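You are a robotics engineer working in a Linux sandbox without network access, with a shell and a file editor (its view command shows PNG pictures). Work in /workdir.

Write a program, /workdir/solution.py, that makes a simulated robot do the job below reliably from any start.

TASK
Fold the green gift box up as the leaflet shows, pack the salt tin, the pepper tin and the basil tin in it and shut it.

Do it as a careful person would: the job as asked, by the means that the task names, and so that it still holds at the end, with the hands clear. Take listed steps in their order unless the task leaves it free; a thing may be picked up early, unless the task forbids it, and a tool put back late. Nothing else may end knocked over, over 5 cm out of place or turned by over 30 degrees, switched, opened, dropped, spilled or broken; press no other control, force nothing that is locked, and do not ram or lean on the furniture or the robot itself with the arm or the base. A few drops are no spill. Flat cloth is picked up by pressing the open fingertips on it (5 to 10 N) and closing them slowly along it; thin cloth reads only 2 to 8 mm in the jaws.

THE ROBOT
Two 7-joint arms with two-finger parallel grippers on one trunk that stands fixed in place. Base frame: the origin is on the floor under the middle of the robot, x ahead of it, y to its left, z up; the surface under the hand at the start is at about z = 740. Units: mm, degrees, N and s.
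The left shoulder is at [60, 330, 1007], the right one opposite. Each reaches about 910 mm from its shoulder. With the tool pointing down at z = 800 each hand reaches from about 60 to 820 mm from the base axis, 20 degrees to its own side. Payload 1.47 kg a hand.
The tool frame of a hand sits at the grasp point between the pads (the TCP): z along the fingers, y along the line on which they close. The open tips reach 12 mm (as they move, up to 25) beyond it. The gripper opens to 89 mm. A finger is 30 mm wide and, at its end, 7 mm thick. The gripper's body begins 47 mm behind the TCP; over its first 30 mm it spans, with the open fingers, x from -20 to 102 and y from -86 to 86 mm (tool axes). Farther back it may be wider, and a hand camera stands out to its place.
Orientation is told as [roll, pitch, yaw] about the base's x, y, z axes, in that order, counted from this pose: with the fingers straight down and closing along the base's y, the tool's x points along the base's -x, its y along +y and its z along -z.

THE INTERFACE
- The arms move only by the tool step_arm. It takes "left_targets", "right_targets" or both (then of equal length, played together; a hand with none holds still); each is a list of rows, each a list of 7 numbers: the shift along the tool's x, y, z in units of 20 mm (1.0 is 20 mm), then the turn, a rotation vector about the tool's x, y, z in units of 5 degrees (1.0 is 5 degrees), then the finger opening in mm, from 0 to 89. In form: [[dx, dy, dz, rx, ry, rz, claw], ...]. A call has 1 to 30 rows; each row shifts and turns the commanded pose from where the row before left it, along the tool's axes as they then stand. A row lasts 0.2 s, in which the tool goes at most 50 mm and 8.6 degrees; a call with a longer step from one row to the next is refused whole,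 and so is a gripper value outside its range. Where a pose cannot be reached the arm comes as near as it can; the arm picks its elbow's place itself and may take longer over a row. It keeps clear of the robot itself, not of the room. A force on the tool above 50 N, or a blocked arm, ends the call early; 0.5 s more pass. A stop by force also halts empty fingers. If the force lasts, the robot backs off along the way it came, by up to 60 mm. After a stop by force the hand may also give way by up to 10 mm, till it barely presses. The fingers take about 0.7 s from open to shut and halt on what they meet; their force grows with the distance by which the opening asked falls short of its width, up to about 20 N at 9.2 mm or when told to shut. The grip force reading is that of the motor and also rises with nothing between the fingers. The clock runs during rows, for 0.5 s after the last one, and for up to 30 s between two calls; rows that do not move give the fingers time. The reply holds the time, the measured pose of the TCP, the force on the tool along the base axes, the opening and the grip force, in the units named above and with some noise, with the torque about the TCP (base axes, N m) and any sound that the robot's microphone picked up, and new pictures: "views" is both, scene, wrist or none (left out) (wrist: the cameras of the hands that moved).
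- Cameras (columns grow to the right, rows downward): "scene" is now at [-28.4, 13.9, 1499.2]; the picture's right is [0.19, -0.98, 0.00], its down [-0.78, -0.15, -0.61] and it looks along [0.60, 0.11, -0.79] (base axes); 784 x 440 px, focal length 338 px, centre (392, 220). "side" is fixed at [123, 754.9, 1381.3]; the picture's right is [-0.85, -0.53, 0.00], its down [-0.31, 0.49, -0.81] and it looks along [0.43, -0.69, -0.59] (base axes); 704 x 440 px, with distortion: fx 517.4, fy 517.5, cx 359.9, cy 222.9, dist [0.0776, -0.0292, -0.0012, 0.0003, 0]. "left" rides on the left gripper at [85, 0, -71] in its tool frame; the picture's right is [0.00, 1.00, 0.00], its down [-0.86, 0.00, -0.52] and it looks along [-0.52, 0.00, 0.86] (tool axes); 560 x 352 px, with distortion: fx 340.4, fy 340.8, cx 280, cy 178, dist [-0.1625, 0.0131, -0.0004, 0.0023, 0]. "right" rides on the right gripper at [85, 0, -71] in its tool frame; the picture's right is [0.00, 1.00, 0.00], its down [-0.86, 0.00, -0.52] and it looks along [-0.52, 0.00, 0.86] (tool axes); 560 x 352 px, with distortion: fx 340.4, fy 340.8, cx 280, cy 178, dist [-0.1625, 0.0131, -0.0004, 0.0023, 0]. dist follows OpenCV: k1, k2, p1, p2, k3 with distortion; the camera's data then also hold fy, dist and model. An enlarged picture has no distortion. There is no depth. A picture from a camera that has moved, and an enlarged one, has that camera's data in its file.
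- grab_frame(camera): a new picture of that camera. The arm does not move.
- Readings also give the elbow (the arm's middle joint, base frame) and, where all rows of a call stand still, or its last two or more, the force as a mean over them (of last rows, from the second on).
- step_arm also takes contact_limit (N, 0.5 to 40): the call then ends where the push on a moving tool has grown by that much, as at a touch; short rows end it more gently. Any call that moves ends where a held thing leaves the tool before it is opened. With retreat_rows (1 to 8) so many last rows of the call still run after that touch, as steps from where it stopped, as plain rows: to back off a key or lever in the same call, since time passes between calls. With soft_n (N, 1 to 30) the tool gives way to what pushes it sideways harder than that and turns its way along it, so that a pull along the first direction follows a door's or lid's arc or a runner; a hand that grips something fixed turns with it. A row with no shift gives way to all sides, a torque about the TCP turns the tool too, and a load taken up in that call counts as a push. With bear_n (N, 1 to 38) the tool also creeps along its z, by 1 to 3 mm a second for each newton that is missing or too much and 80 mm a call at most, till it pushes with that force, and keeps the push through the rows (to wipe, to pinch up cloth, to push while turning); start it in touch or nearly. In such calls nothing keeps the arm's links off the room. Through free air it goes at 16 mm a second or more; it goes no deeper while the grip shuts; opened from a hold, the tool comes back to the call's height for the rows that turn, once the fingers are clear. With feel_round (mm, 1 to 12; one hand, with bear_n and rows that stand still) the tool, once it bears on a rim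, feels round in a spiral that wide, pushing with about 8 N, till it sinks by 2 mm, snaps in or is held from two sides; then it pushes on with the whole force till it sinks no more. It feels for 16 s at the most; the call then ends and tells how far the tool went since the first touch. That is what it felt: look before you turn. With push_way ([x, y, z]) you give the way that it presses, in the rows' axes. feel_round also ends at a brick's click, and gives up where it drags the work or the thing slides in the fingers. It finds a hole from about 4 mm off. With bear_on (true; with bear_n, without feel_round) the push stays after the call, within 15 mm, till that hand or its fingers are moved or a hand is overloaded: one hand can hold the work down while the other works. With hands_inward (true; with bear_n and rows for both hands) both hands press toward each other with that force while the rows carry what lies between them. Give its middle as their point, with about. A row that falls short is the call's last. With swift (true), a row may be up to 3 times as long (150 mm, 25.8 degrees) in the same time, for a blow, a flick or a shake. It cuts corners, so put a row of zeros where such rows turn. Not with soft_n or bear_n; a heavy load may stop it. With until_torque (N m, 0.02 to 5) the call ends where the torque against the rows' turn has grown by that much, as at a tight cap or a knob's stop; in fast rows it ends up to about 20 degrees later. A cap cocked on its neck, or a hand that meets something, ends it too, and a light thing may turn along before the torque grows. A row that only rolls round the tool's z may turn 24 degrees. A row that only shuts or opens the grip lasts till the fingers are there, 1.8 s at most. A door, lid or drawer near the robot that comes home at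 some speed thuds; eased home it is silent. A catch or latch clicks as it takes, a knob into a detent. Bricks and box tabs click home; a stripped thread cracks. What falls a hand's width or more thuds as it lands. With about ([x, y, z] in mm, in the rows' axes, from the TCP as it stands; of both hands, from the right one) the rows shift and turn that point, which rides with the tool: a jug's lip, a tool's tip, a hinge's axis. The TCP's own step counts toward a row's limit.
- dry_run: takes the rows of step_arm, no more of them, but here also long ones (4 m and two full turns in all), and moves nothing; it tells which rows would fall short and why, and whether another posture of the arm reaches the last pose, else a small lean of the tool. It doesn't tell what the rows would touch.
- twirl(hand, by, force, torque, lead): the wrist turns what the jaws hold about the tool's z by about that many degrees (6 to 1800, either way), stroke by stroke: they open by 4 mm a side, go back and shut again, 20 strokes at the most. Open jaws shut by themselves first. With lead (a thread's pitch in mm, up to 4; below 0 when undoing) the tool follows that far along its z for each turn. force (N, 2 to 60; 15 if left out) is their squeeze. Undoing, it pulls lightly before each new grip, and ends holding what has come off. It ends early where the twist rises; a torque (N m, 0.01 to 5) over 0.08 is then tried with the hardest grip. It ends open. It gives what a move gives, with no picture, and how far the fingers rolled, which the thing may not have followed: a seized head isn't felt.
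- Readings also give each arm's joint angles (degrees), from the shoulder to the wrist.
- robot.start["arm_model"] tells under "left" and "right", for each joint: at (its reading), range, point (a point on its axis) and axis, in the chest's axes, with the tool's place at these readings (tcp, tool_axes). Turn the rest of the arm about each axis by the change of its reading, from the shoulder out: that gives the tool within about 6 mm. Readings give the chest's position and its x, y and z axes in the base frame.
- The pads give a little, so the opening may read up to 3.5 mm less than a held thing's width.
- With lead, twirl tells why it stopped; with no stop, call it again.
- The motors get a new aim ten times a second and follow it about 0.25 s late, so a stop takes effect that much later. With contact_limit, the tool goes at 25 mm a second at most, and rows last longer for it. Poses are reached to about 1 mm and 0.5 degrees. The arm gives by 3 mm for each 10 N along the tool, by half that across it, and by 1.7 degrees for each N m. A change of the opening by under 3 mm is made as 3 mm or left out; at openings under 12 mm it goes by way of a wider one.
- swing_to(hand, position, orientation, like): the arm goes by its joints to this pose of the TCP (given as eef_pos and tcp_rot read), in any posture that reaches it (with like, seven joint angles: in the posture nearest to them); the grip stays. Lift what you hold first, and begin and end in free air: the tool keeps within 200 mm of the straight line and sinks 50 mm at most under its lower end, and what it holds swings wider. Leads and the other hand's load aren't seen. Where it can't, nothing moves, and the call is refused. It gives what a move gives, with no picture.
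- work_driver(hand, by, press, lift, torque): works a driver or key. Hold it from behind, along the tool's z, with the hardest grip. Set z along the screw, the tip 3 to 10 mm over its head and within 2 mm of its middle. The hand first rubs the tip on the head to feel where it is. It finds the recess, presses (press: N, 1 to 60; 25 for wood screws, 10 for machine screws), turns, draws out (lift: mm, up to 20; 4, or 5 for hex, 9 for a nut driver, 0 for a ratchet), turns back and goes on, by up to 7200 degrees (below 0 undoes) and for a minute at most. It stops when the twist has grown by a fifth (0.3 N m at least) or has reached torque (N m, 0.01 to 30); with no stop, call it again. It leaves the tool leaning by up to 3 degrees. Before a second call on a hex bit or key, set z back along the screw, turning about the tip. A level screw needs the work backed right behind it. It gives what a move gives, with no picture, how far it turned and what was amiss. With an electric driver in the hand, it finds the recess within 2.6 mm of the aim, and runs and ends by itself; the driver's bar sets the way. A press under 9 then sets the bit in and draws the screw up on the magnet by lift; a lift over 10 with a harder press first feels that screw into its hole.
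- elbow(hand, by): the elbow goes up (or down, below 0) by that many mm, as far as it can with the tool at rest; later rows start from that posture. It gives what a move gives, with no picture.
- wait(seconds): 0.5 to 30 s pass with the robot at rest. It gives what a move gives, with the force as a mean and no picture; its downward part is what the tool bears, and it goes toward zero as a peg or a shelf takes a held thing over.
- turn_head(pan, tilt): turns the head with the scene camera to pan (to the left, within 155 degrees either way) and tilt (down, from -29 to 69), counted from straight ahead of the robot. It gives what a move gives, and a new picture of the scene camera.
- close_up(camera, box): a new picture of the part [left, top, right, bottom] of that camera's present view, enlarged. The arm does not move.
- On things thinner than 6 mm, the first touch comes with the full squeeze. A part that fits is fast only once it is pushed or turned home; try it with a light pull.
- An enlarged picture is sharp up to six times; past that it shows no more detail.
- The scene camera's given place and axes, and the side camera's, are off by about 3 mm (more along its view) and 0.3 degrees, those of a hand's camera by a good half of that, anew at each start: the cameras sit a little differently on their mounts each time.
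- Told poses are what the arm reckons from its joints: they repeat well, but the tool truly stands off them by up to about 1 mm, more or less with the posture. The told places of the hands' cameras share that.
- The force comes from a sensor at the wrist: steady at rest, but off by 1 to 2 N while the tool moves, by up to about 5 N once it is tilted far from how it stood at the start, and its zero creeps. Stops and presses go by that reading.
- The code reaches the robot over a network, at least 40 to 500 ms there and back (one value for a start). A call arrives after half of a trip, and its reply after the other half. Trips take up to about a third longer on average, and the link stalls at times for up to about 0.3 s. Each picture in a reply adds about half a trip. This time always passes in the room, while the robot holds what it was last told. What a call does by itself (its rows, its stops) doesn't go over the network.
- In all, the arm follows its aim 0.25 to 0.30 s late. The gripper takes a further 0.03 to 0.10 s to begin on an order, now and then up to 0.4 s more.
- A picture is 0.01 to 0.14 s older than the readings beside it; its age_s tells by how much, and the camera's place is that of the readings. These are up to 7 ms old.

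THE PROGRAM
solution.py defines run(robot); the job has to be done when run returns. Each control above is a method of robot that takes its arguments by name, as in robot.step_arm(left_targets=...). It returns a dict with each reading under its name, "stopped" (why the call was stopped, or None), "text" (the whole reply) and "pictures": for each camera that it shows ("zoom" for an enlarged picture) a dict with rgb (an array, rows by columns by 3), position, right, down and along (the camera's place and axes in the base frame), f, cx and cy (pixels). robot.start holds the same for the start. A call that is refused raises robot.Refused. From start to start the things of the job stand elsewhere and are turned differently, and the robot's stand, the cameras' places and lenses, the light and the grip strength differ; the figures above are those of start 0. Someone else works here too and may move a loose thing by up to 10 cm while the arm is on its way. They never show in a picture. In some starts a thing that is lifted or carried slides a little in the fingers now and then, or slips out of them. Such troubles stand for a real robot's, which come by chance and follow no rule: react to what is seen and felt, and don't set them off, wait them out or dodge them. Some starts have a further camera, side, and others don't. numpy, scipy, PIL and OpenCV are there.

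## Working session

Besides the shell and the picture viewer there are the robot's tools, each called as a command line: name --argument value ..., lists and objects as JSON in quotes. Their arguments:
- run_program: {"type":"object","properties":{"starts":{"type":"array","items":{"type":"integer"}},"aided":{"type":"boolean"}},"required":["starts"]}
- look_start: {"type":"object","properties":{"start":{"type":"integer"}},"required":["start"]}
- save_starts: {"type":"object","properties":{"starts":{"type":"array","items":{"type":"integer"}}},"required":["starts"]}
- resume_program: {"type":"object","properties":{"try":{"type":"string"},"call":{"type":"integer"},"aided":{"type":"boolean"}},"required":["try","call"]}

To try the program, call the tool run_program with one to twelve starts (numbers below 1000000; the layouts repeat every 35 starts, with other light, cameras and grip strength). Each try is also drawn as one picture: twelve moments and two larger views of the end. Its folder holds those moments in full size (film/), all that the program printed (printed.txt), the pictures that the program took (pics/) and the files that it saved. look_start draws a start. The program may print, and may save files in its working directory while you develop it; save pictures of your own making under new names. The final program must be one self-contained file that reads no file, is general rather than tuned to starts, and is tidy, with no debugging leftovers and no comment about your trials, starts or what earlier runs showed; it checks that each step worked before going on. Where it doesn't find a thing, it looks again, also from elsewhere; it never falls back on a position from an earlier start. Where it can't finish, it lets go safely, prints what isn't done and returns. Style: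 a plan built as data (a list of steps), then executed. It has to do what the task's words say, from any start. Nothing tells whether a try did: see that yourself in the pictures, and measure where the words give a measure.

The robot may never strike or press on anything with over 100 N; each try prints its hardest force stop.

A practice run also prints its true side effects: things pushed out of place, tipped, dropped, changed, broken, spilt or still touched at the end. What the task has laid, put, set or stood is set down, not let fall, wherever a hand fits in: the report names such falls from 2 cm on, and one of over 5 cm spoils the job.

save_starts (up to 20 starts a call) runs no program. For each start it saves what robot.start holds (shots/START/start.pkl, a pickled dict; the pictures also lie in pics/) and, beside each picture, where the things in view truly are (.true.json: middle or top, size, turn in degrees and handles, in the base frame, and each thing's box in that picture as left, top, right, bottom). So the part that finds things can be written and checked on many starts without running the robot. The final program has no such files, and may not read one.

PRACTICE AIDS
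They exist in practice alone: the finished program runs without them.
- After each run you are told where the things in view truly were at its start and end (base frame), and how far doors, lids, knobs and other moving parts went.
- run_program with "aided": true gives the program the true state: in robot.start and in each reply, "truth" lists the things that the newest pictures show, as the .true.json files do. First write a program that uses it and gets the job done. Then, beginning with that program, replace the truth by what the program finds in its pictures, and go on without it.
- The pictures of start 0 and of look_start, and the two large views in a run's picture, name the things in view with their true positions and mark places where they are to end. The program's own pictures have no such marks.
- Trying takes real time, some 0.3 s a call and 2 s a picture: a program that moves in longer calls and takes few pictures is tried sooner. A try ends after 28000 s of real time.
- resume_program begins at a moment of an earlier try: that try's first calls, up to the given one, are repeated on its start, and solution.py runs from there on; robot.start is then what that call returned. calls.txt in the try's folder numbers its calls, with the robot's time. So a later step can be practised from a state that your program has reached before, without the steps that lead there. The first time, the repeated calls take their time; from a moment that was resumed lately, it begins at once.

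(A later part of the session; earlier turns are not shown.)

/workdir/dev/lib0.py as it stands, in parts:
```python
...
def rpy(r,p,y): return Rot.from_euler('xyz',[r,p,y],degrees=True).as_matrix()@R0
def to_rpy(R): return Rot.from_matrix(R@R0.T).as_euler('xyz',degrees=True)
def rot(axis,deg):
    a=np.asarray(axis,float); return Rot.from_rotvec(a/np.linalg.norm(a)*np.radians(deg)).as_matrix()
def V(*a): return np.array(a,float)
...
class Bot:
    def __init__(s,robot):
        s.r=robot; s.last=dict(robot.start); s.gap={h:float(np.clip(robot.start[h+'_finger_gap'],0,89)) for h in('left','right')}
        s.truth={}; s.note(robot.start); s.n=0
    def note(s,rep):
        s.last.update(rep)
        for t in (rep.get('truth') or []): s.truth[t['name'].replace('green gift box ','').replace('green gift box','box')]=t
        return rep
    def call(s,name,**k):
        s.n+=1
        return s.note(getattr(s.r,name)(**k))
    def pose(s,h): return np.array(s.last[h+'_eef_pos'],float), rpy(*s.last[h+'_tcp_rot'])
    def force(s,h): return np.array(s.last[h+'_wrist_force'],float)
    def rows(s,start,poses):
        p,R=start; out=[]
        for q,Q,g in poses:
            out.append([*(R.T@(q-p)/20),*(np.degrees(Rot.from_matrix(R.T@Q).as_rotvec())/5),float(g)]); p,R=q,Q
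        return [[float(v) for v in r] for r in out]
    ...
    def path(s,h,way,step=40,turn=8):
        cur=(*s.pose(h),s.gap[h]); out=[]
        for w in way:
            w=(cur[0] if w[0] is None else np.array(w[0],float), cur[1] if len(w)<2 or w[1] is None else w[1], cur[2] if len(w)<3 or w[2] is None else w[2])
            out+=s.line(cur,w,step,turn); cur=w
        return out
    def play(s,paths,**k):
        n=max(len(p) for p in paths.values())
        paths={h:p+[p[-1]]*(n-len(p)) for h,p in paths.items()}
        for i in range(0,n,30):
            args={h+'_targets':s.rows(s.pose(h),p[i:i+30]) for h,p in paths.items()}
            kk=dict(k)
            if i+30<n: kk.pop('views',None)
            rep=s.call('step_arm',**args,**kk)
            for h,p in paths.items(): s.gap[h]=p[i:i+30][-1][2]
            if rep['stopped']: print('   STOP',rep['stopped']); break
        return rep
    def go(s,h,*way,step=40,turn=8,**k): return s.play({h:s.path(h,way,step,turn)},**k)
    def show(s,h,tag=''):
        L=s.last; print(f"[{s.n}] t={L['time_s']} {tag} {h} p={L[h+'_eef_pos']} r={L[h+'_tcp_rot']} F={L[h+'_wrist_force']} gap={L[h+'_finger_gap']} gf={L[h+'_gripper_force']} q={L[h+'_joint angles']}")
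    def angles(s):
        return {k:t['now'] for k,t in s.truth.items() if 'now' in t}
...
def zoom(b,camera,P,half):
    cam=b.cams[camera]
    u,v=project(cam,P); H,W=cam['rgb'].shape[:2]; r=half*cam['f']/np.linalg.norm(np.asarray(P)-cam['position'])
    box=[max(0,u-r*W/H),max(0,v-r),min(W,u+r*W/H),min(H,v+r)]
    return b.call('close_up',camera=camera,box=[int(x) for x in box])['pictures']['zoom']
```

View /workdir/pics/m.png

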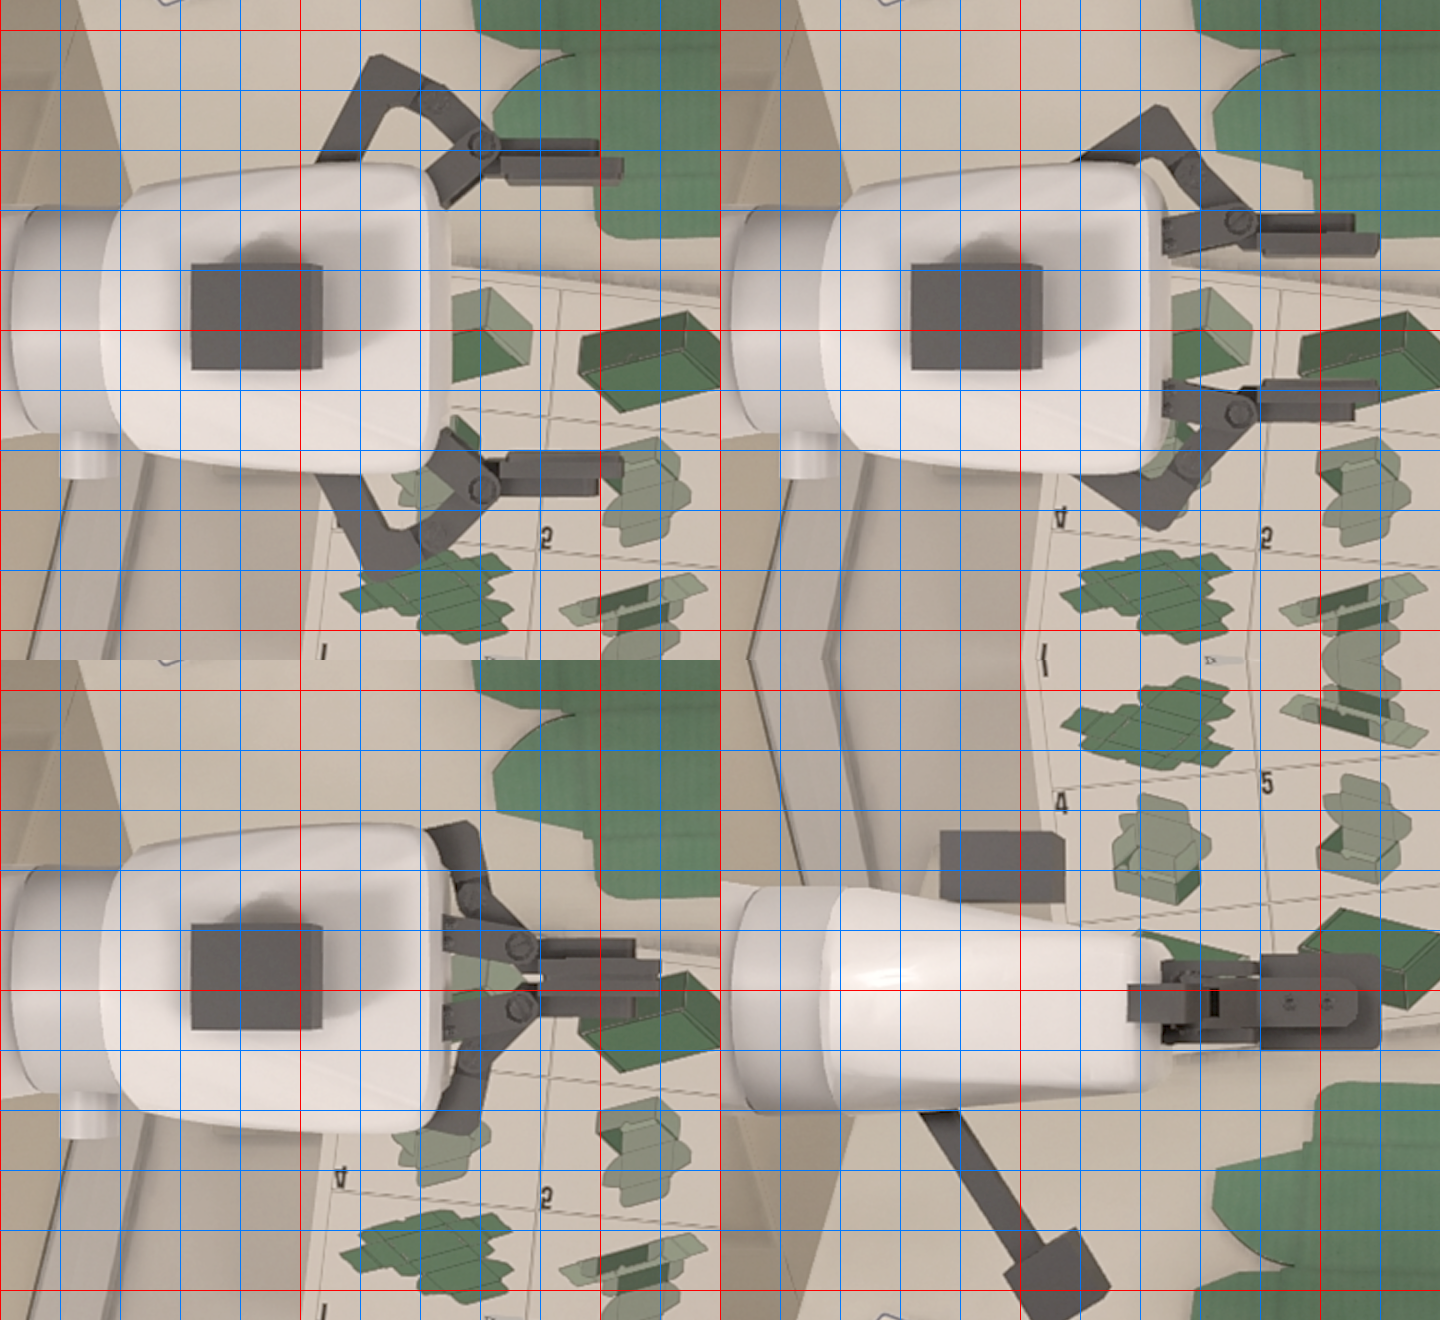

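View /workdir/pics/m2.png

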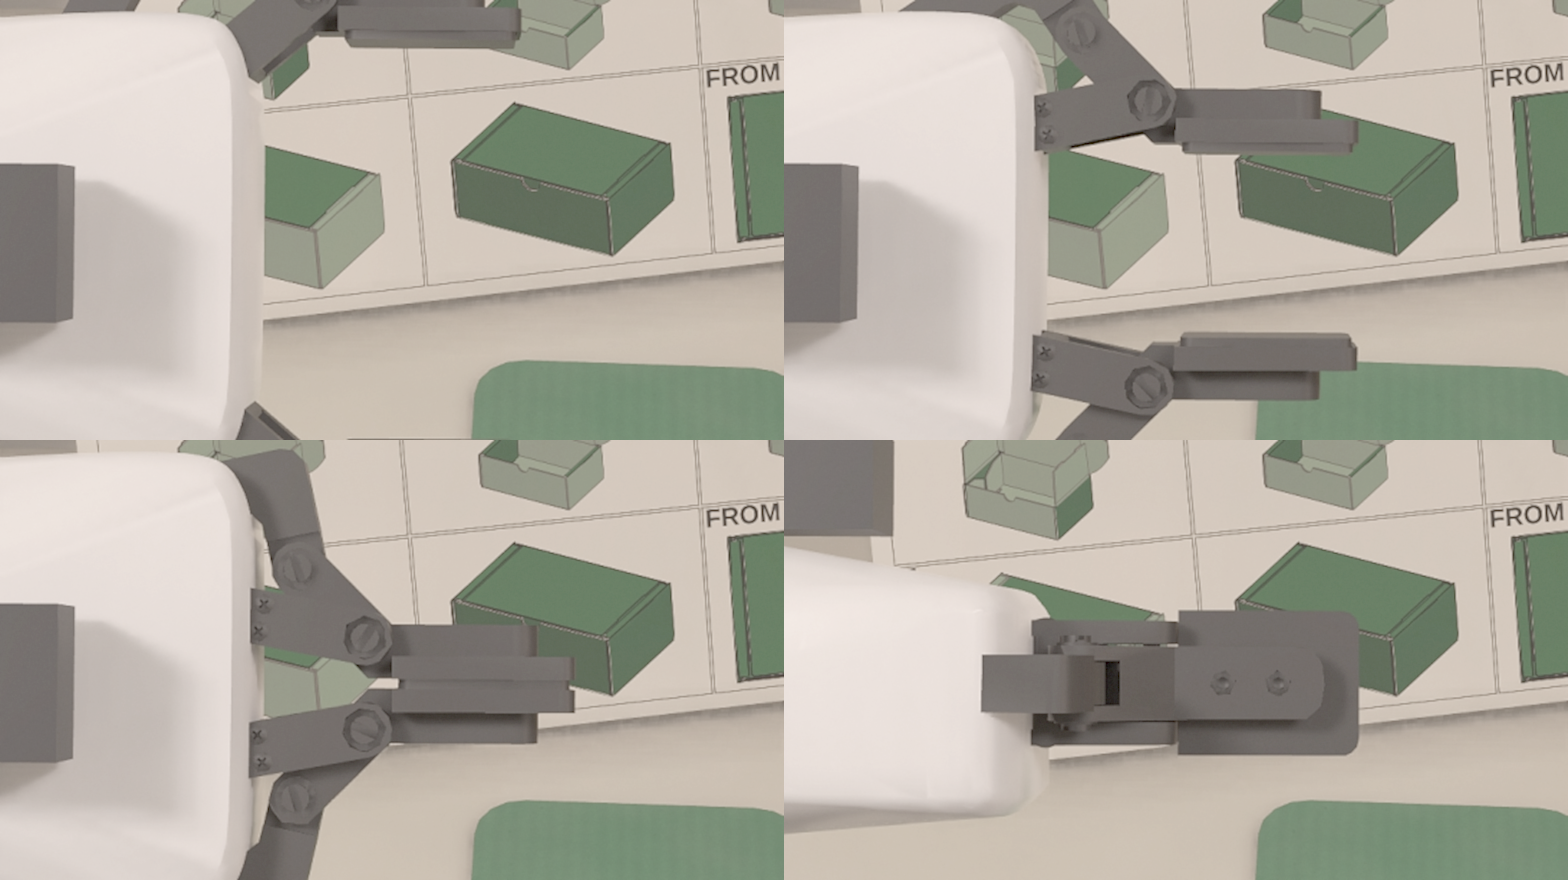

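```bash
cd /workdir; cat >> dev/lib0.py <<'EOF'
def ext(g): return float(np.interp(g,[0,10,20,40,60,75,89],[24.6,25.2,25.3,24.2,21.3,17.6,12.3]))
def frame(z,x):
    z=np.asarray(z,float)/np.linalg.norm(z); x=np.asarray(x,float); x=x-z*(x@z); x/=np.linalg.norm(x); return np.c_[x,np.cross(z,x),z]
def boxframe(b):
    t=b.truth['box']; return V(t['centre'][0],t['centre'][1],740),rot(Z,t['yaw'])
def tcp(point,R,g=0,dx=0,dy=0): return np.asarray(point,float)-R@V(dx,dy,ext(g))
def ang(b): return ' '.join(f"{''.join(w[0] for w in k.split())}={v:.0f}" for k,v in sorted(b.angles().items()))+f" box={b.truth['box']['centre']},{b.truth['box']['yaw']},{b.truth['box']['tilt']}"
def swing(b,h,p,R,like=None):
    k={} if like is None else {'like':[float(x) for x in like]}
    return b.call('swing_to',hand=h,position=[float(x) for x in p],orientation=to_rpy(R).tolist(),**k)
def still(b,h,n=3,**k): return b.call('step_arm',**{h+'_targets':[[0,0,0,0,0,0,b.gap[h]]]*n},**k)
EOF
cat > dev/e3.py <<'EOF'
def run(robot):
    b=Bot(robot); b.cams=dict(robot.start['pictures'])
    c,B=boxframe(b)
    W=lambda u,v,z: c+B@V(u,v,z)
    Rr=B@frame(V(-.45,0,-1),V(0,-1,0))
    b.go('left',(V(400,250,950),None,0))
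    b.go('right',(tcp(W(55,25,60),Rr),Rr,0))
    b.go('right',(tcp(W(55,25,0),Rr),),contact_limit=3); b.show('right')
    r=still(b,'right',2,bear_n=12,bear_on=True); print(r['text'])
    Rl=B@frame(V(0,0,-1),V(1,0,0))
    Rl=B@frame(V(0,0,-1),V(-1,0,0))
    swing(b,'left',tcp(W(-45,-130,100),Rl),Rl); b.show('left')
    b.go('left',(tcp(W(-45,-130,10),Rl),Rl))
    b.go('left',(tcp(W(-45,-130,-5),Rl),),contact_limit=2); b.show('left')
    b.go('left',(tcp(W(-45,-130,0.5),Rl),Rl)); b.show('left')
    b.go('left',(tcp(W(-45,-115,0.5),Rl),Rl),contact_limit=4); b.show('left'); print(ang(b))
    v0=((b.pose('left')[0]-c)@B)[1]+6; print('v0',v0)
    r0=-54-v0+-0.5
    for a in (3,6,10,15,20,30,45):
        t=np.radians(a)
        b.go('left',(tcp(W(-45,-54-r0*np.cos(t)-6,0.5+r0*np.sin(t)),Rl),Rl)); b.show('left',str(a)); print(ang(b))
    zoom(b,'side',W(0,-50,30),120)
    print(ang(b))
EOF
cat dev/lib0.py dev/e3.py > solution.py
```

```text
(no output)
```

run_program --starts '[9]' --aided true

```text
start 9: the program ran to its end; ended at 25 s after 17 calls; force stops 0; side effects: gift box is still touched; picture: runs/005_start9/film.png
truly, at the start (base frame, mm): green gift box middle [534.0, -63.0, 741.0], turned -93.0 degrees; salt tin middle [572.0, 237.0, 749.0], turned 156.0 degrees; green gift box inside top [538.0, -63.0, 743.0], turned -93.0 degrees; pepper tin middle [464.0, -324.0, 749.0], turned 143.0 degrees; basil tin middle [544.0, -438.0, 749.0], turned 162.0 degrees; green gift box left front ear middle [455.0, 50.0, 741.0], turned to -0.0 degrees (shut 90.0, open 0.0); green gift box left outer wall middle [539.0, 57.0, 741.0], turned to -0.0 degrees (shut 90.0, open 0.0); green gift box left wall top middle [541.0, 92.0, 741.0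], turned to 0.0 degrees (shut 90.0, open 0.0); green gift box left inner wall middle [543.0, 126.0, 741.0], turned to 0.0 degrees (shut 90.0, open 0.0); green gift box front wall middle [449.0, -58.0, 741.0], turned to 0.0 degrees (shut 90.0, open 0.0); green gift box left back ear middle [623.0, 42.0, 741.0], turned to 0.0 degrees (shut 90.0, open 0.0); green gift box back wall middle [619.0, -67.0, 741.0], turned to -0.0 degrees (shut 90.0, open 0.0); green gift box right front ear middle [444.0, -167.0, 741.0], turned to -0.0 degrees (shut 90.0, open 0.0); green gift box left lid wing middle [708.0, 29.0, 741.0], turned to 0.0 degrees (shut 90.0, open 0.0); green gift box right outer wall middle [528.0, -182.0, 741.0], turned to -0.0 degrees (shut 90.0, open 0.0); green gift box right inner wall middle [525.0, -251.0, 741.0], turned to 0.0 degrees (shut 90.0, open 0.0)
truly, at the end (base frame, mm): green gift box middle [535.0, -60.0, 741.0], turned -93.0 degrees; salt tin middle [572.0, 237.0, 749.0], turned 156.0 degrees; green gift box inside top [539.0, -60.0, 743.0], turned -93.0 degrees; pepper tin middle [464.0, -324.0, 749.0], turned 143.0 degrees; basil tin middle [544.0, -438.0, 749.0], turned 162.0 degrees; green gift box right outer wall middle [530.0, -180.0, 742.0], turned to 0.0 degrees (shut 90.0, open 0.0); green gift box right back ear middle [614.0, -173.0, 742.0], turned to 0.0 degrees (shut 90.0, open 0.0); green gift box front wall middle [450.0, -56.0, 742.0], turned to -0.0 degrees (shut 90.0, open 0.0); green gift box back wall middle [621.0, -64.0, 741.0], turned to 0.0 degrees (shut 90.0, open 0.0); green gift box right wall top middle [528.0, -215.0, 742.0], turned to -0.0 degrees (shut 90.0, open 0.0); green gift box left front ear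 middle [456.0, 52.0, 742.0], turned to 0.0 degrees (shut 90.0, open 0.0); green gift box right front ear middle [446.0, -165.0, 742.0], turned to 0.0 degrees (shut 90.0, open 0.0); green gift box right inner wall middle [527.0, -249.0, 742.0], turned to -0.0 degrees (shut 90.0, open 0.0); green gift box left outer wall middle [541.0, 60.0, 742.0], turned to 0.0 degrees (shut 90.0, open 0.0); green gift box right lid wing middle [700.0, -168.0, 742.0], turned to 0.0 degrees (shut 90.0, open 0.0); green gift box lid middle [705.0, -68.0, 741.0], turned to -0.0 degrees (shut 90.0, open 0.0)
truly, parts that move: green gift box left front ear turns from 90 (shut) to 0 (open) degrees: -0 at the start, -0 to -0 on the way, 0 at the end; green gift box left outer wall turns from 90 (shut) to 0 (open) degrees: -0 at the start, -0 to -0 on the way, 0 at the end; green gift box left wall top turns from 90 (shut) to 0 (open) degrees: 0 at the start, 0 to 0 on the way, 0 at the end; green gift box left inner wall turns from 90 (shut) to 0 (open) degrees: 0 at the start, 0 to 0 on the way, 0 at the end; green gift box front wall turns from 90 (shut) to 0 (open) degrees: 0 at the start, 0 to 0 on the way, -0 at the end; green gift box left back ear turns from 90 (shut) to 0 (open) degrees: 0 at the start, 0 to 0 on the way, 0 at the end; green gift box back wall turns from 90 (shut) to 0 (open) degrees: -0 at the start, -0 to -0 on the way, 0 at the end; green gift box right front ear turns from 90 (shut) to 0 (open) degrees: -0 at the start, -0 to -0 on the way, 0 at the end
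, 109.6]
   STOP stopped in row 1 (left hand): the force on the tool changed by as much as was asked; the commanded pose now lies on the row's line, as far along as the tool got
[9] t=19.5  left p=[416.5, -11.7, 767.1] r=[0.7, -0.1, -92.7] F=[1.7, -0.4, 3.4] gap=0.0 gf=22.7 q=[83.8, 30.0, -40.3, 122.2, 31.2, 37.6, 109.3]
bw=0 fw=-0 lbe=0 lfe=0 liw=0 llw=0 low=0 lwt=0 l=-0 rbe=0 rfe=0 riw=-0 rlw=0 row=0 rwt=-0 box=[535.0, -60.0, 741.0],-93.0,0
v0 -114.02380488892545
[10] t=20.3 3 left p=[416.0, -11.7, 767.1] r=[-0.2, 0.0, -93.2] F=[1.0, 0.0, 2.3] gap=0.0 gf=22.7 q=[83.2, 30.2, -40.0, 121.6, 31.3, 38.9, 108.7]
bw=0 fw=-0 lbe=0 lfe=0 liw=0 llw=0 low=0 lwt=0 l=-0 rbe=0 rfe=0 riw=-0 rlw=0 row=0 rwt=-0 box=[535.0, -60.0, 741.0],-93.0,0
[11] t=21.2 6 left p=[416.1, -11.9, 770.0] r=[-0.3, 0.0, -93.3] F=[-0.4, -0.1, -0.1] gap=0.0 gf=22.9 q=[83.3, 29.8, -40.2, 121.5, 30.9, 39.3, 108.8]
bw=0 fw=-0 lbe=0 lfe=0 liw=0 llw=0 low=0 lwt=0 l=-0 rbe=0 rfe=0 riw=-0 rlw=0 row=0 rwt=-0 box=[535.0, -60.0, 741.0],-93.0,0
[12] t=22.0 10 left p=[417.8, -11.9, 775.7] r=[0.2, -0.1, -92.7] F=[-0.1, -0.1, 0.0] gap=0.0 gf=22.9 q=[83.9, 29.2, -41.0, 121.6, 30.2, 39.4, 109.9]
bw=0 fw=-0 lbe=0 lfe=0 liw=0 llw=0 low=0 lwt=0 l=-0 rbe=0 rfe=0 riw=-0 rlw=0 row=0 rwt=-0 box=[535.0, -60.0, 741.0],-93.0,0
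[13] t=22.8 15 left p=[419.2, -12.2, 781.3] r=[-0.3, 0.0, -93.3] F=[0.2, -0.4, 0.2] gap=0.0 gf=22.5 q=[83.7, 28.7, -41.3, 120.9, 29.4, 40.8, 109.6]
bw=0 fw=-0 lbe=0 lfe=0 liw=0 llw=0 low=0 lwt=0 l=-0 rbe=0 rfe=0 riw=-0 rlw=0 row=0 rwt=-0 box=[535.0, -60.0, 741.0],-93.0,0
[14] t=23.6 20 left p=[420.4, -11.9, 784.5] r=[0.2, 0.0, -92.7] F=[-0.1, 0.0, -0.1] gap=0.0 gf=22.8 q=[84.3, 28.3, -41.9, 121.2, 29.0, 40.5, 110.5]
bw=0 fw=-0 lbe=0 lfe=0 liw=0 llw=0 low=0 lwt=0 l=-0 rbe=0 rfe=0 riw=-0 rlw=0 row=0 rwt=-0 box=[535.0, -60.0, 741.0],-93.0,0
[15] t=24.4 30 left p=[425.0, -11.8, 795.0] r=[0.1, 0.1, -93.3] F=[-0.1, -0.3, 0.1] gap=0.0 gf=23.0 q=[84.3, 27.5, -42.7, 120.2, 27.6, 42.2, 110.6]
bw=0 fw=-0 lbe=0 lfe=0 liw=0 llw=0 low=0 lwt=0 l=-0 rbe=0 rfe=0 riw=-0 rlw=0 row=0 rwt=-0 box=[535.0, -60.0, 741.0],-93.0,0
[16] t=25.3 45 left p=[434.3, -13.4, 807.7] r=[-0.3, 0.1, -92.8] F=[-0.2, -0.2, -0.1] gap=0.0 gf=22.6 q=[83.4, 27.4, -43.3, 117.8, 26.8, 45.0, 111.1]
bw=0 fw=-0 lbe=0 lfe=0 liw=0 llw=0 low=0 lwt=0 l=-0 rbe=0 rfe=0 riw=-0 rlw=0 row=0 rwt=-0 box=[535.0, -60.0, 741.0],-93.0,0
bw=0 fw=-0 lbe=0 lfe=0 liw=0 llw=0 low=0 lwt=0 l=-0 rbe=0 rfe=0 riw=-0 rlw=0 row=0 rwt=-0 box=[535.0, -60.0, 741.0],-93.0,0
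```

```bash
cd /workdir; d=$(ls -d runs/* | tail -1); cat $d/printed.txt; ls $d/pics
```

```text
   STOP stopped in row 2 (right hand): the force on the tool changed by as much as was asked; the commanded pose now lies on the row's line, as far along as the tool got
[3] t=7.4  right p=[556.4, -129.5, 766.4] r=[24.2, 0.1, -3.0] F=[0.2, 0.1, 0.9] gap=0.0 gf=22.9 q=[139.8, -48.3, -123.4, 119.7, -31.3, 28.9, -145.5]
time_s: 8.5
left_eef_pos: [399.5, 249.6, 950.2]
left_tcp_rot: [0.1, -0.1, 0.0]
left_wrist_force: [0.0, -0.2, -0.2]
left_mean force: [-0.05, -0.11, 0.05]
left_ft_torque: [0.03, 0.0, 0.0]
left_finger_gap: 0.0
left_gripper_force: 23.5
left_joint angles: [19.9, -22.6, -6.0, 141.9, -2.7, 60.6, -164.3]
left_elbow: [1.1, 356.9, 1298.1]
right_eef_pos: [557.3, -127.6, 765.4]
right_tcp_rot: [24.1, -0.1, -3.1]
right_wrist_force: [-2.3, -3.7, 10.0]
right_mean force: [-1.67, -2.91, 7.55]
right_still pressing with: 12
right_ft_torque: [-0.04, 0.06, 0.01]
right_finger_gap: 0.0
right_gripper_force: 22.9
right_joint angles: [140.3, -48.5, -123.8, 119.4, -31.6, 28.6, -145.1]
right_elbow: [271.9, -449.1, 1179.0]
right joints allow a turn about the tool's z of: [360.0, -50.0]
chest position: [-0.3, -0.1, 1007.0]
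chest axes: [[1.0, 0.0, 0.0002], [0.0, 1.0, 0.0], [-0.0002, 0.0, 1.0]]
head pan, tilt: [-3.7, 53.7]
[5] t=14.8  left p=[406.1, -11.7, 865.1] r=[-0.1, 0.0, -93.3] F=[-0.1, 0.0, 0.3] gap=0.0 gf=22.4 q=[92.0, 16.1, -49.6, 121.3, 16.3, 49.3, 119.5]
   STOP stopped in row 1 (left hand): the force on the tool changed by as much as was asked; the commanded pose now lies on the row's line, as far along as the tool got
[7] t=17.4  left p=[407.0, -11.2, 764.5] r=[-0.1, 0.0, -92.8] F=[0.0, -0.2, 0.6] gap=0.0 gf=23.1 q=[84.5, 29.6, -40.2, 123.2, 31.5, 37.7, 109.6]
[8] t=18.2  left p=[406.9, -11.0, 764.5] r=[-0.1, 0.0, -92.8] F=[-0.2, -0.2, 0.7] gap=0.0 gf=22.0 q=[84.5, 29.5, -40.2, 123.3, 31.5, 37.7, 109.6]
   STOP stopped in row 1 (left hand): the force on the tool changed by as much as was asked; the commanded pose now lies on the row's line, as far along as the tool got
[9] t=19.5  left p=[416.5, -11.7, 767.1] r=[0.7, -0.1, -92.7] F=[1.7, -0.4, 3.4] gap=0.0 gf=22.7 q=[83.8, 30.0, -40.3, 122.2, 31.2, 37.6, 109.3]
bw=0 fw=-0 lbe=0 lfe=0 liw=0 llw=0 low=0 lwt=0 l=-0 rbe=0 rfe=0 riw=-0 rlw=0 row=0 rwt=-0 box=[535.0, -60.0, 741.0],-93.0,0
v0 -114.02380488892545
[10] t=20.3 3 left p=[416.0, -11.7, 767.1] r=[-0.2, 0.0, -93.2] F=[1.0, 0.0, 2.3] gap=0.0 gf=22.7 q=[83.2, 30.2, -40.0, 121.6, 31.3, 38.9, 108.7]
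bw=0 fw=-0 lbe=0 lfe=0 liw=0 llw=0 low=0 lwt=0 l=-0 rbe=0 rfe=0 riw=-0 rlw=0 row=0 rwt=-0 box=[535.0, -60.0, 741.0],-93.0,0
[11] t=21.2 6 left p=[416.1, -11.9, 770.0] r=[-0.3, 0.0, -93.3] F=[-0.4, -0.1, -0.1] gap=0.0 gf=22.9 q=[83.3, 29.8, -40.2, 121.5, 30.9, 39.3, 108.8]
bw=0 fw=-0 lbe=0 lfe=0 liw=0 llw=0 low=0 lwt=0 l=-0 rbe=0 rfe=0 riw=-0 rlw=0 row=0 rwt=-0 box=[535.0, -60.0, 741.0],-93.0,0
[12] t=22.0 10 left p=[417.8, -11.9, 775.7] r=[0.2, -0.1, -92.7] F=[-0.1, -0.1, 0.0] gap=0.0 gf=22.9 q=[83.9, 29.2, -41.0, 121.6, 30.2, 39.4, 109.9]
bw=0 fw=-0 lbe=0 lfe=0 liw=0 llw=0 low=0 lwt=0 l=-0 rbe=0 rfe=0 riw=-0 rlw=0 row=0 rwt=-0 box=[535.0, -60.0, 741.0],-93.0,0
[13] t=22.8 15 left p=[419.2, -12.2, 781.3] r=[-0.3, 0.0, -93.3] F=[0.2, -0.4, 0.2] gap=0.0 gf=22.5 q=[83.7, 28.7, -41.3, 120.9, 29.4, 40.8, 109.6]
bw=0 fw=-0 lbe=0 lfe=0 liw=0 llw=0 low=0 lwt=0 l=-0 rbe=0 rfe=0 riw=-0 rlw=0 row=0 rwt=-0 box=[535.0, -60.0, 741.0],-93.0,0
[14] t=23.6 20 left p=[420.4, -11.9, 784.5] r=[0.2, 0.0, -92.7] F=[-0.1, 0.0, -0.1] gap=0.0 gf=22.8 q=[84.3, 28.3, -41.9, 121.2, 29.0, 40.5, 110.5]
bw=0 fw=-0 lbe=0 lfe=0 liw=0 llw=0 low=0 lwt=0 l=-0 rbe=0 rfe=0 riw=-0 rlw=0 row=0 rwt=-0 box=[535.0, -60.0, 741.0],-93.0,0
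[15] t=24.4 30 left p=[425.0, -11.8, 795.0] r=[0.1, 0.1, -93.3] F=[-0.1, -0.3, 0.1] gap=0.0 gf=23.0 q=[84.3, 27.5, -42.7, 120.2, 27.6, 42.2, 110.6]
bw=0 fw=-0 lbe=0 lfe=0 liw=0 llw=0 low=0 lwt=0 l=-0 rbe=0 rfe=0 riw=-0 rlw=0 row=0 rwt=-0 box=[535.0, -60.0, 741.0],-93.0,0
[16] t=25.3 45 left p=[434.3, -13.4, 807.7] r=[-0.3, 0.1, -92.8] F=[-0.2, -0.2, -0.1] gap=0.0 gf=22.6 q=[83.4, 27.4, -43.3, 117.8, 26.8, 45.0, 111.1]
bw=0 fw=-0 lbe=0 lfe=0 liw=0 llw=0 low=0 lwt=0 l=-0 rbe=0 rfe=0 riw=-0 rlw=0 row=0 rwt=-0 box=[535.0, -60.0, 741.0],-93.0,0
bw=0 fw=-0 lbe=0 lfe=0 liw=0 llw=0 low=0 lwt=0 l=-0 rbe=0 rfe=0 riw=-0 rlw=0 row=0 rwt=-0 box=[535.0, -60.0, 741.0],-93.0,0
000_left.json
000_left.png
000_right.json
000_right.png
000_scene.json
000_scene.png
000_side.json
000_side.png
020_zoom.json
020_zoom.png
```

```bash
cd /workdir; python3 - <<'EOF'
s=open('dev/lib0.py').read()
s=s.replace("s.truth={}; s.note(robot.start); s.n=0","s.truth={}; s.note(robot.start); s.n=0; s.cmd={h:s.pose(h) for h in ('left','right')}; s.cams=dict(robot.start.get('pictures') or {})")
s=s.replace("        return s.note(getattr(s.r,name)(**k))","""        rep=s.note(getattr(s.r,name)(**k))
        s.cams.update({c:v for c,v in (rep.get('pictures') or {}).items() if c!='zoom'})
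        if name in('swing_to',): s.cmd[k['hand']]=(np.array(k['position']),rpy(*k['orientation']))
        return rep
    def sync(s,h):
        p,R=s.pose(h); f=R.T@s.force(h)
        s.cmd[h]=(p-R@(f*V(.15,.15,.3)),R)""")
s=s.replace("cur=(*s.pose(h),s.gap[h])","cur=(*s.cmd[h],s.gap[h])")
s=s.replace("s.rows(s.pose(h),p[i:i+30])","s.rows(s.cmd[h],p[i:i+30])")
s=s.replace("""            if rep['stopped']: print('   STOP',rep['stopped']); break""","""            for h,p in paths.items(): s.cmd[h]=p[i:i+30][-1][:2]
            short=[l for l in rep['text'].split('\\n') if 'out of reach' in l or 'short' in l]
            if rep['stopped'] or short or 'bear_n' in k or 'soft_n' in k:
                for h in paths: s.sync(h)
            if short: print('   SHORT',short)
            if rep['stopped'] and 'as much as was asked' not in rep['stopped']: print('   STOP',rep['stopped'])
            for l in rep['text'].split('\\n'):
                if 'sound' in l or 'click' in l or 'heard' in l: print('   ',l)
            if rep['stopped'] or short: break""")
s=s.replace("def still(b,h,n=3,**k): return b.call('step_arm',**{h+'_targets':[[0,0,0,0,0,0,b.gap[h]]]*n},**k)","def still(b,h,n=3,**k): return b.go(h,*[(None,)]*n,**k)")
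s+='''
def nz(b): return ' '.join(f"{''.join(w[0] for w in k.split())}={v:.0f}" for k,v in sorted(b.angles().items()) if abs(v)>=.5)+f" box={b.truth['box']['centre']},{b.truth['box']['yaw']},{b.truth['box']['tilt']}"
def rep1(b,h,c,B,tag=''):
    p,R=b.pose(h); t=(p+R@V(0,0,ext(b.gap[h]))-c)@B
    print(f"[{b.n}] {tag} tip={np.round(t,1).tolist()} err={np.round((p-b.cmd[h][0])@B,1).tolist()} F={np.round(b.force(h)@B,1).tolist()} g={b.last[h+'_finger_gap']} | {nz(b)}")
'''
open('dev/lib0.py','w').write(s)
EOF
cat > dev/e4.py <<'EOF'
def run(robot):
    b=Bot(robot)
    c,B=boxframe(b)
    W=lambda u,v,z: c+B@V(u,v,z)
    P=lambda t='': rep1(b,'left',c,B,t)
    Rr=B@frame(V(-.3,0,-1),V(0,-1,0))
    b.go('left',(V(400,250,950),None,89))
    b.go('right',(tcp(W(70,30,60),Rr),Rr,0))
    b.go('right',(tcp(W(70,30,0),Rr),),contact_limit=3)
    r=still(b,'right',2,bear_n=15,bear_on=True)
    t=np.radians(4)
    Rl=B@frame(V(0,np.sin(t),-np.cos(t)),V(-1,0,0))
    sg=np.sign((Rl[:,1]@B)[1])
    T=lambda v,z: tcp(W(-55,v,z),Rl,89,dy=-sg*44.5)
    swing(b,'left',T(-130,100),Rl); P('swing')
    still(b,'left'); P('still')
    b.go('left',(T(-130,10),Rl)); P('down')
    still(b,'left'); P('still')
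    b.go('left',(T(-130,-5),Rl),contact_limit=2); P('touch')
    b.go('left',(T(-130,0.8),Rl)); P('up')
    for v in (-120,-118,-117,-116,-115,-114,-113):
        b.go('left',(T(v,0.8),Rl)); P(str(v))
        if (b.force('left')@B)[1]<-4: break
    r0=-54-v
    for a in (2,4,6,10,15,20,30,45):
        t=np.radians(a)
        b.go('left',(T(-54-r0*np.cos(t),0.8+r0*np.sin(t)),Rl)); P(str(a))
    zoom(b,'side',W(0,-50,30),120)
EOF
cat dev/lib0.py dev/e4.py > solution.py
```

```text
(no output)
```

run_program --starts '[9]' --aided true

```text
start 9: the program ran to its end; ended at 32 s after 26 calls; force stops 0; side effects: gift box is still touched; picture: runs/006_start9/film.png
truly, at the start (base frame, mm): green gift box middle [534.0, -63.0, 741.0], turned -93.0 degrees; salt tin middle [572.0, 237.0, 749.0], turned 156.0 degrees; green gift box inside top [538.0, -63.0, 743.0], turned -93.0 degrees; pepper tin middle [464.0, -324.0, 749.0], turned 143.0 degrees; basil tin middle [544.0, -438.0, 749.0], turned 162.0 degrees; green gift box left front ear middle [455.0, 50.0, 741.0], turned to -0.0 degrees (shut 90.0, open 0.0); green gift box left outer wall middle [539.0, 57.0, 741.0], turned to -0.0 degrees (shut 90.0, open 0.0); green gift box left wall top middle [541.0, 92.0, 741.0], turned to 0.0 degrees (shut 90.0, open 0.0); green gift box left inner wall middle [543.0, 126.0, 741.0], turned to 0.0 degrees (shut 90.0, open 0.0); green gift box front wall middle [449.0, -58.0, 741.0], turned to 0.0 degrees (shut 90.0, open 0.0); green gift box left back ear middle [623.0, 42.0, 741.0], turned to 0.0 degrees (shut 90.0, open 0.0); green gift box back wall middle [619.0, -67.0, 741.0], turned to -0.0 degrees (shut 90.0, open 0.0); green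 gift box right front ear middle [444.0, -167.0, 741.0], turned to -0.0 degrees (shut 90.0, open 0.0); green gift box left lid wing middle [708.0, 29.0, 741.0], turned to 0.0 degrees (shut 90.0, open 0.0); green gift box right outer wall middle [528.0, -182.0, 741.0], turned to -0.0 degrees (shut 90.0, open 0.0); green gift box right inner wall middle [525.0, -251.0, 741.0], turned to 0.0 degrees (shut 90.0, open 0.0)
truly, at the end (base frame, mm): green gift box middle [536.0, -61.0, 741.0], turned -93.0 degrees; salt tin middle [572.0, 237.0, 749.0], turned 156.0 degrees; green gift box inside top [540.0, -61.0, 743.0], turned -93.0 degrees; pepper tin middle [464.0, -324.0, 749.0], turned 143.0 degrees; basil tin middle [544.0, -438.0, 749.0], turned 162.0 degrees; green gift box right outer wall middle [530.0, -181.0, 742.0], turned to 0.0 degrees (shut 90.0, open 0.0); green gift box right back ear middle [615.0, -173.0, 742.0], turned to 0.0 degrees (shut 90.0, open 0.0); green gift box front wall middle [451.0, -57.0, 742.0], turned to -0.0 degrees (shut 90.0, open 0.0); green gift box left front ear middle [457.0, 52.0, 742.0], turned to 0.0 degrees (shut 90.0, open 0.0); green gift box right wall top middle [528.0, -215.0, 742.0], turned to -0.0 degrees (shut 90.0, open 0.0); green gift box back wall middle [621.0, -65.0, 741.0], turned to 0.0 degrees (shut 90.0, open 0.0); green gift box left outer wall middle [541.0, 59.0, 742.0], turned to -0.0 degrees (shut 90.0, open 0.0); green gift box right inner wall middle [527.0, -250.0, 742.0], turned to -0.0 degrees (shut 90.0, open 0.0); green gift box right front ear middle [447.0, -165.0, 742.0], turned to 0.0 degrees (shut 90.0, open 0.0); green gift box left wall top middle [543.0, 94.0, 742.0], turned to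 -0.0 degrees (shut 90.0, open 0.0); green gift box right lid wing middle [700.0, -169.0, 742.0], turned to 0.0 degrees (shut 90.0, open 0.0)
truly, parts that move: green gift box left front ear turns from 90 (shut) to 0 (open) degrees: -0 at the start, -0 to -0 on the way, 0 at the end; green gift box left outer wall turns from 90 (shut) to 0 (open) degrees: -0 at the start, -0 to -0 on the way, -0 at the end; green gift box left wall top turns from 90 (shut) to 0 (open) degrees: 0 at the start, 0 to 0 on the way, -0 at the end; green gift box left inner wall turns from 90 (shut) to 0 (open) degrees: 0 at the start, 0 to 0 on the way, 0 at the end; green gift box front wall turns from 90 (shut) to 0 (open) degrees: 0 at the start, 0 to 0 on the way, -0 at the end; green gift box left back ear turns from 90 (shut) to 0 (open) degrees: 0 at the start, 0 to 0 on the way, 0 at the end; green gift box back wall turns from 90 (shut) to 0 (open) degrees: -0 at the start, -0 to -0 on the way, 0 at the end; green gift box right front ear turns from 90 (shut) to 0 (open) degrees: -0 at the start, -0 to -0 on the way, 0 at the end
[5] swing tip=[-54.9, -85.5, 102.9] err=[0.1, 0.1, -0.2] F=[0.2, -0.3, 0.0] g=88.9 |  box=[535.0, -61.0, 741.0],-93.0,0
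[6] still tip=[-54.8, -85.8, 103.0] err=[0.2, -0.2, -0.1] F=[0.1, -0.1, 0.3] g=88.9 |  box=[536.0, -61.0, 741.0],-93.0,0
[7] down tip=[-55.3, -85.6, 12.8] err=[-0.3, -0.0, -0.3] F=[-0.2, -0.3, 0.2] g=88.9 |  box=[536.0, -61.0, 741.0],-93.0,0
[8] still tip=[-55.3, -85.9, 12.9] err=[-0.3, -0.3, -0.2] F=[0.2, -0.1, 0.1] g=88.9 |  box=[536.0, -61.0, 741.0],-93.0,0
[9] touch tip=[-55.5, -86.2, 3.3] err=[-0.0, -0.0, 0.2] F=[-0.3, -0.0, 0.7] g=88.9 |  box=[536.0, -61.0, 741.0],-93.0,0
[10] up tip=[-54.1, -85.8, 3.6] err=[0.9, -0.2, -0.3] F=[-0.1, -0.2, 0.3] g=88.9 |  box=[536.0, -61.0, 741.0],-93.0,0
[11] -120 tip=[-54.1, -75.4, 3.8] err=[0.9, 0.2, -0.1] F=[-0.2, -0.0, 0.2] g=88.9 |  box=[536.0, -61.0, 741.0],-93.0,0
[12] -118 tip=[-54.4, -73.1, 3.8] err=[0.6, 0.4, -0.1] F=[0.1, -0.1, -0.2] g=88.9 |  box=[536.0, -61.0, 741.0],-93.0,0
[13] -117 tip=[-54.2, -72.2, 4.3] err=[0.8, 0.3, 0.4] F=[0.2, -0.3, -0.1] g=88.9 |  box=[536.0, -61.0, 741.0],-93.0,0
[14] -116 tip=[-54.3, -71.6, 4.1] err=[0.7, -0.1, 0.2] F=[0.4, -0.1, 0.2] g=88.9 |  box=[536.0, -61.0, 741.0],-93.0,0
[15] -115 tip=[-54.3, -70.8, 4.4] err=[0.7, -0.2, 0.5] F=[-0.2, -2.3, 2.2] g=88.9 |  box=[536.0, -61.0, 741.0],-93.0,0
[16] -114 tip=[-54.0, -69.4, 5.4] err=[1.0, 0.2, 1.5] F=[-0.0, -3.2, 5.3] g=89.3 |  box=[536.0, -61.0, 741.0],-93.0,0
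[17] -113 tip=[-54.2, -68.7, 5.5] err=[0.8, -0.1, 1.6] F=[0.5, -3.4, 5.2] g=89.3 |  box=[536.0, -61.0, 741.0],-93.0,0
[18] 2 tip=[-54.2, -67.9, 6.0] err=[0.8, 0.7, 0.1] F=[0.4, 0.3, 0.0] g=88.9 |  box=[536.0, -61.0, 741.0],-93.0,0
[19] 4 tip=[-54.5, -68.1, 8.2] err=[0.5, 0.4, 0.2] F=[0.0, -0.2, 0.0] g=88.9 |  box=[536.0, -61.0, 741.0],-93.0,0
[20] 6 tip=[-54.4, -67.6, 10.6] err=[0.6, 0.7, 0.6] F=[0.2, 0.1, 0.0] g=88.9 |  box=[536.0, -61.0, 741.0],-93.0,0
[21] 10 tip=[-54.5, -66.9, 13.7] err=[0.5, 0.8, -0.4] F=[0.5, -0.2, 0.1] g=88.9 |  box=[536.0, -61.0, 741.0],-93.0,0
[22] 15 tip=[-54.4, -65.8, 19.4] err=[0.6, 0.8, 0.3] F=[-0.1, -0.0, 0.1] g=88.9 |  box=[536.0, -61.0, 741.0],-93.0,0
[23] 20 tip=[-54.3, -64.1, 23.6] err=[0.7, 1.0, -0.5] F=[0.2, 0.1, 0.1] g=88.9 |  box=[536.0, -61.0, 741.0],-93.0,0
[24] 30 tip=[-54.2, -59.7, 33.5] err=[0.8, 1.0, 0.1] F=[0.1, -0.1, 0.1] g=88.9 |  box=[536.0, -61.0, 741.0],-93.0,0
[25] 45 tip=[-55.0, -50.4, 45.7] err=[0.0, 0.9, 0.1] F=[0.3, -0.2, 0.1] g=88.9 |  box=[536.0, -61.0, 741.0],-93.0,0
```

```bash
cd /workdir; d=$(ls -d runs/* | tail -1); head -c 1800 $d/printed.txt; ls $d/pics|grep zoom
```

```text
[5] swing tip=[-54.9, -85.5, 102.9] err=[0.1, 0.1, -0.2] F=[0.2, -0.3, 0.0] g=88.9 |  box=[535.0, -61.0, 741.0],-93.0,0
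[6] still tip=[-54.8, -85.8, 103.0] err=[0.2, -0.2, -0.1] F=[0.1, -0.1, 0.3] g=88.9 |  box=[536.0, -61.0, 741.0],-93.0,0
[7] down tip=[-55.3, -85.6, 12.8] err=[-0.3, -0.0, -0.3] F=[-0.2, -0.3, 0.2] g=88.9 |  box=[536.0, -61.0, 741.0],-93.0,0
[8] still tip=[-55.3, -85.9, 12.9] err=[-0.3, -0.3, -0.2] F=[0.2, -0.1, 0.1] g=88.9 |  box=[536.0, -61.0, 741.0],-93.0,0
[9] touch tip=[-55.5, -86.2, 3.3] err=[-0.0, -0.0, 0.2] F=[-0.3, -0.0, 0.7] g=88.9 |  box=[536.0, -61.0, 741.0],-93.0,0
[10] up tip=[-54.1, -85.8, 3.6] err=[0.9, -0.2, -0.3] F=[-0.1, -0.2, 0.3] g=88.9 |  box=[536.0, -61.0, 741.0],-93.0,0
[11] -120 tip=[-54.1, -75.4, 3.8] err=[0.9, 0.2, -0.1] F=[-0.2, -0.0, 0.2] g=88.9 |  box=[536.0, -61.0, 741.0],-93.0,0
[12] -118 tip=[-54.4, -73.1, 3.8] err=[0.6, 0.4, -0.1] F=[0.1, -0.1, -0.2] g=88.9 |  box=[536.0, -61.0, 741.0],-93.0,0
[13] -117 tip=[-54.2, -72.2, 4.3] err=[0.8, 0.3, 0.4] F=[0.2, -0.3, -0.1] g=88.9 |  box=[536.0, -61.0, 741.0],-93.0,0
[14] -116 tip=[-54.3, -71.6, 4.1] err=[0.7, -0.1, 0.2] F=[0.4, -0.1, 0.2] g=88.9 |  box=[536.0, -61.0, 741.0],-93.0,0
[15] -115 tip=[-54.3, -70.8, 4.4] err=[0.7, -0.2, 0.5] F=[-0.2, -2.3, 2.2] g=88.9 |  box=[536.0, -61.0, 741.0],-93.0,0
[16] -114 tip=[-54.0, -69.4, 5.4] err=[1.0, 0.2, 1.5] F=[-0.0, -3.2, 5.3] g=89.3 |  box=[536.0, -61.0, 741.0],-93.0,0
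[17] -113 tip=[-54.2, -68.7, 5.5] err=[0.8, -0.1, 1.6] F=[0.5, -3.4, 5.2] g=89.3 |  box=[536.0, -61.0, 741.0],-93.0,0
[18] 2 tip=[-54.2, -67.9, 6.0] err=[0.8, 0.7, 0.1] F=[0.4, 0.3, 0.0] g=88.9 |  box=[536.0, -61.0, 741.0],-93.0,0
[19] 4 tip=[-54.5, -68.1, 8.2] err=[0.5, 0.4, 0.2] F=[0.0, -0.2, 0.0] g=88.9 |  box=[536.0, -61.0, 741.0],-93.0,0
[20] 6 tip=[-54.4, -67.031_zoom.json
031_zoom.png
```

```bash
cd /workdir; cat > dev/e5.py <<'EOF'
def run(robot):
    b=Bot(robot)
    c,B=boxframe(b)
    W=lambda u,v,z: c+B@V(u,v,z)
    Rr=B@frame(V(-.3,0,-1),V(0,-1,0))
    b.go('left',(V(400,250,950),None,89))
    b.go('right',(tcp(W(70,30,60),Rr),Rr,0))
    b.go('right',(tcp(W(70,30,0),Rr),),contact_limit=3)
    r=still(b,'right',2,bear_n=20,bear_on=True)
    swing(b,'left',W(-55,-100,100),B@frame(-Z,-X))
    c,B=boxframe(b)
    def trial(name,tilt,g,xdir,dx,dy):
        t=np.radians(tilt)
        Rl=B@frame(V(0,np.sin(t),-np.cos(t)),xdir)
        sg=np.sign((Rl[:,1]@B)[1])
        off=V(dx,sg*dy,ext(g))
        T=lambda v,z: W(-55,v,z)-Rl@off
        def P():
            p,R=b.pose('left'); t=(p+R@off-c)@B; f=b.force('left')@B
            return f"({t[1]:.1f},{t[2]:.1f} F {f[1]:.1f},{f[2]:.1f} a{b.angles()['front wall']:.0f})"
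        b.go('left',(T(-125,50),Rl,g),(T(-125,15),))
        b.go('left',(T(-125,-8),Rl),contact_limit=2); out=[P()]
        z0=((b.pose('left')[0]+b.pose('left')[1]@off-c)@B)[2]
        b.go('left',(T(-121,z0-.7),Rl)); out+=[P()]
        for v in np.arange(-118,-110,1.):
            b.go('left',(T(v,z0-.7),Rl)); out+=[P()]
            if (b.force('left')@B)[1]<-7: break
        r0=-54-v
        for a in (2,4,8,15):
            t=np.radians(a)
            b.go('left',(T(-54-r0*np.cos(t),z0-.7+r0*np.sin(t)),Rl)); out+=[P()]
        print(name,tilt,' '.join(out),nz(b))
        b.go('left',(T(-135,20),Rl),(T(-135,50),Rl))
        return b.angles()['front wall']
    trial('pad',2,89,-X,0,-44.5)
    trial('pad40',0,40,-X,0,-20) if 0 else 0
    trial('outer',0,0,-X,0,6)
    trial('outer',25,0,-X,0,6)
    trial('outer',-15,0,-X,0,6)
    b.go('left',(W(-55,-130,100),B@frame(-Z,V(-1,-1,0))),(W(-55,-130,100),B@frame(-Z,-Y)))
    trial('side',0,0,-Y,-16,0)
    trial('side',25,0,-Y,-16,0)
EOF
cat dev/lib0.py dev/e5.py > solution.py
```

```text
(no output)
```

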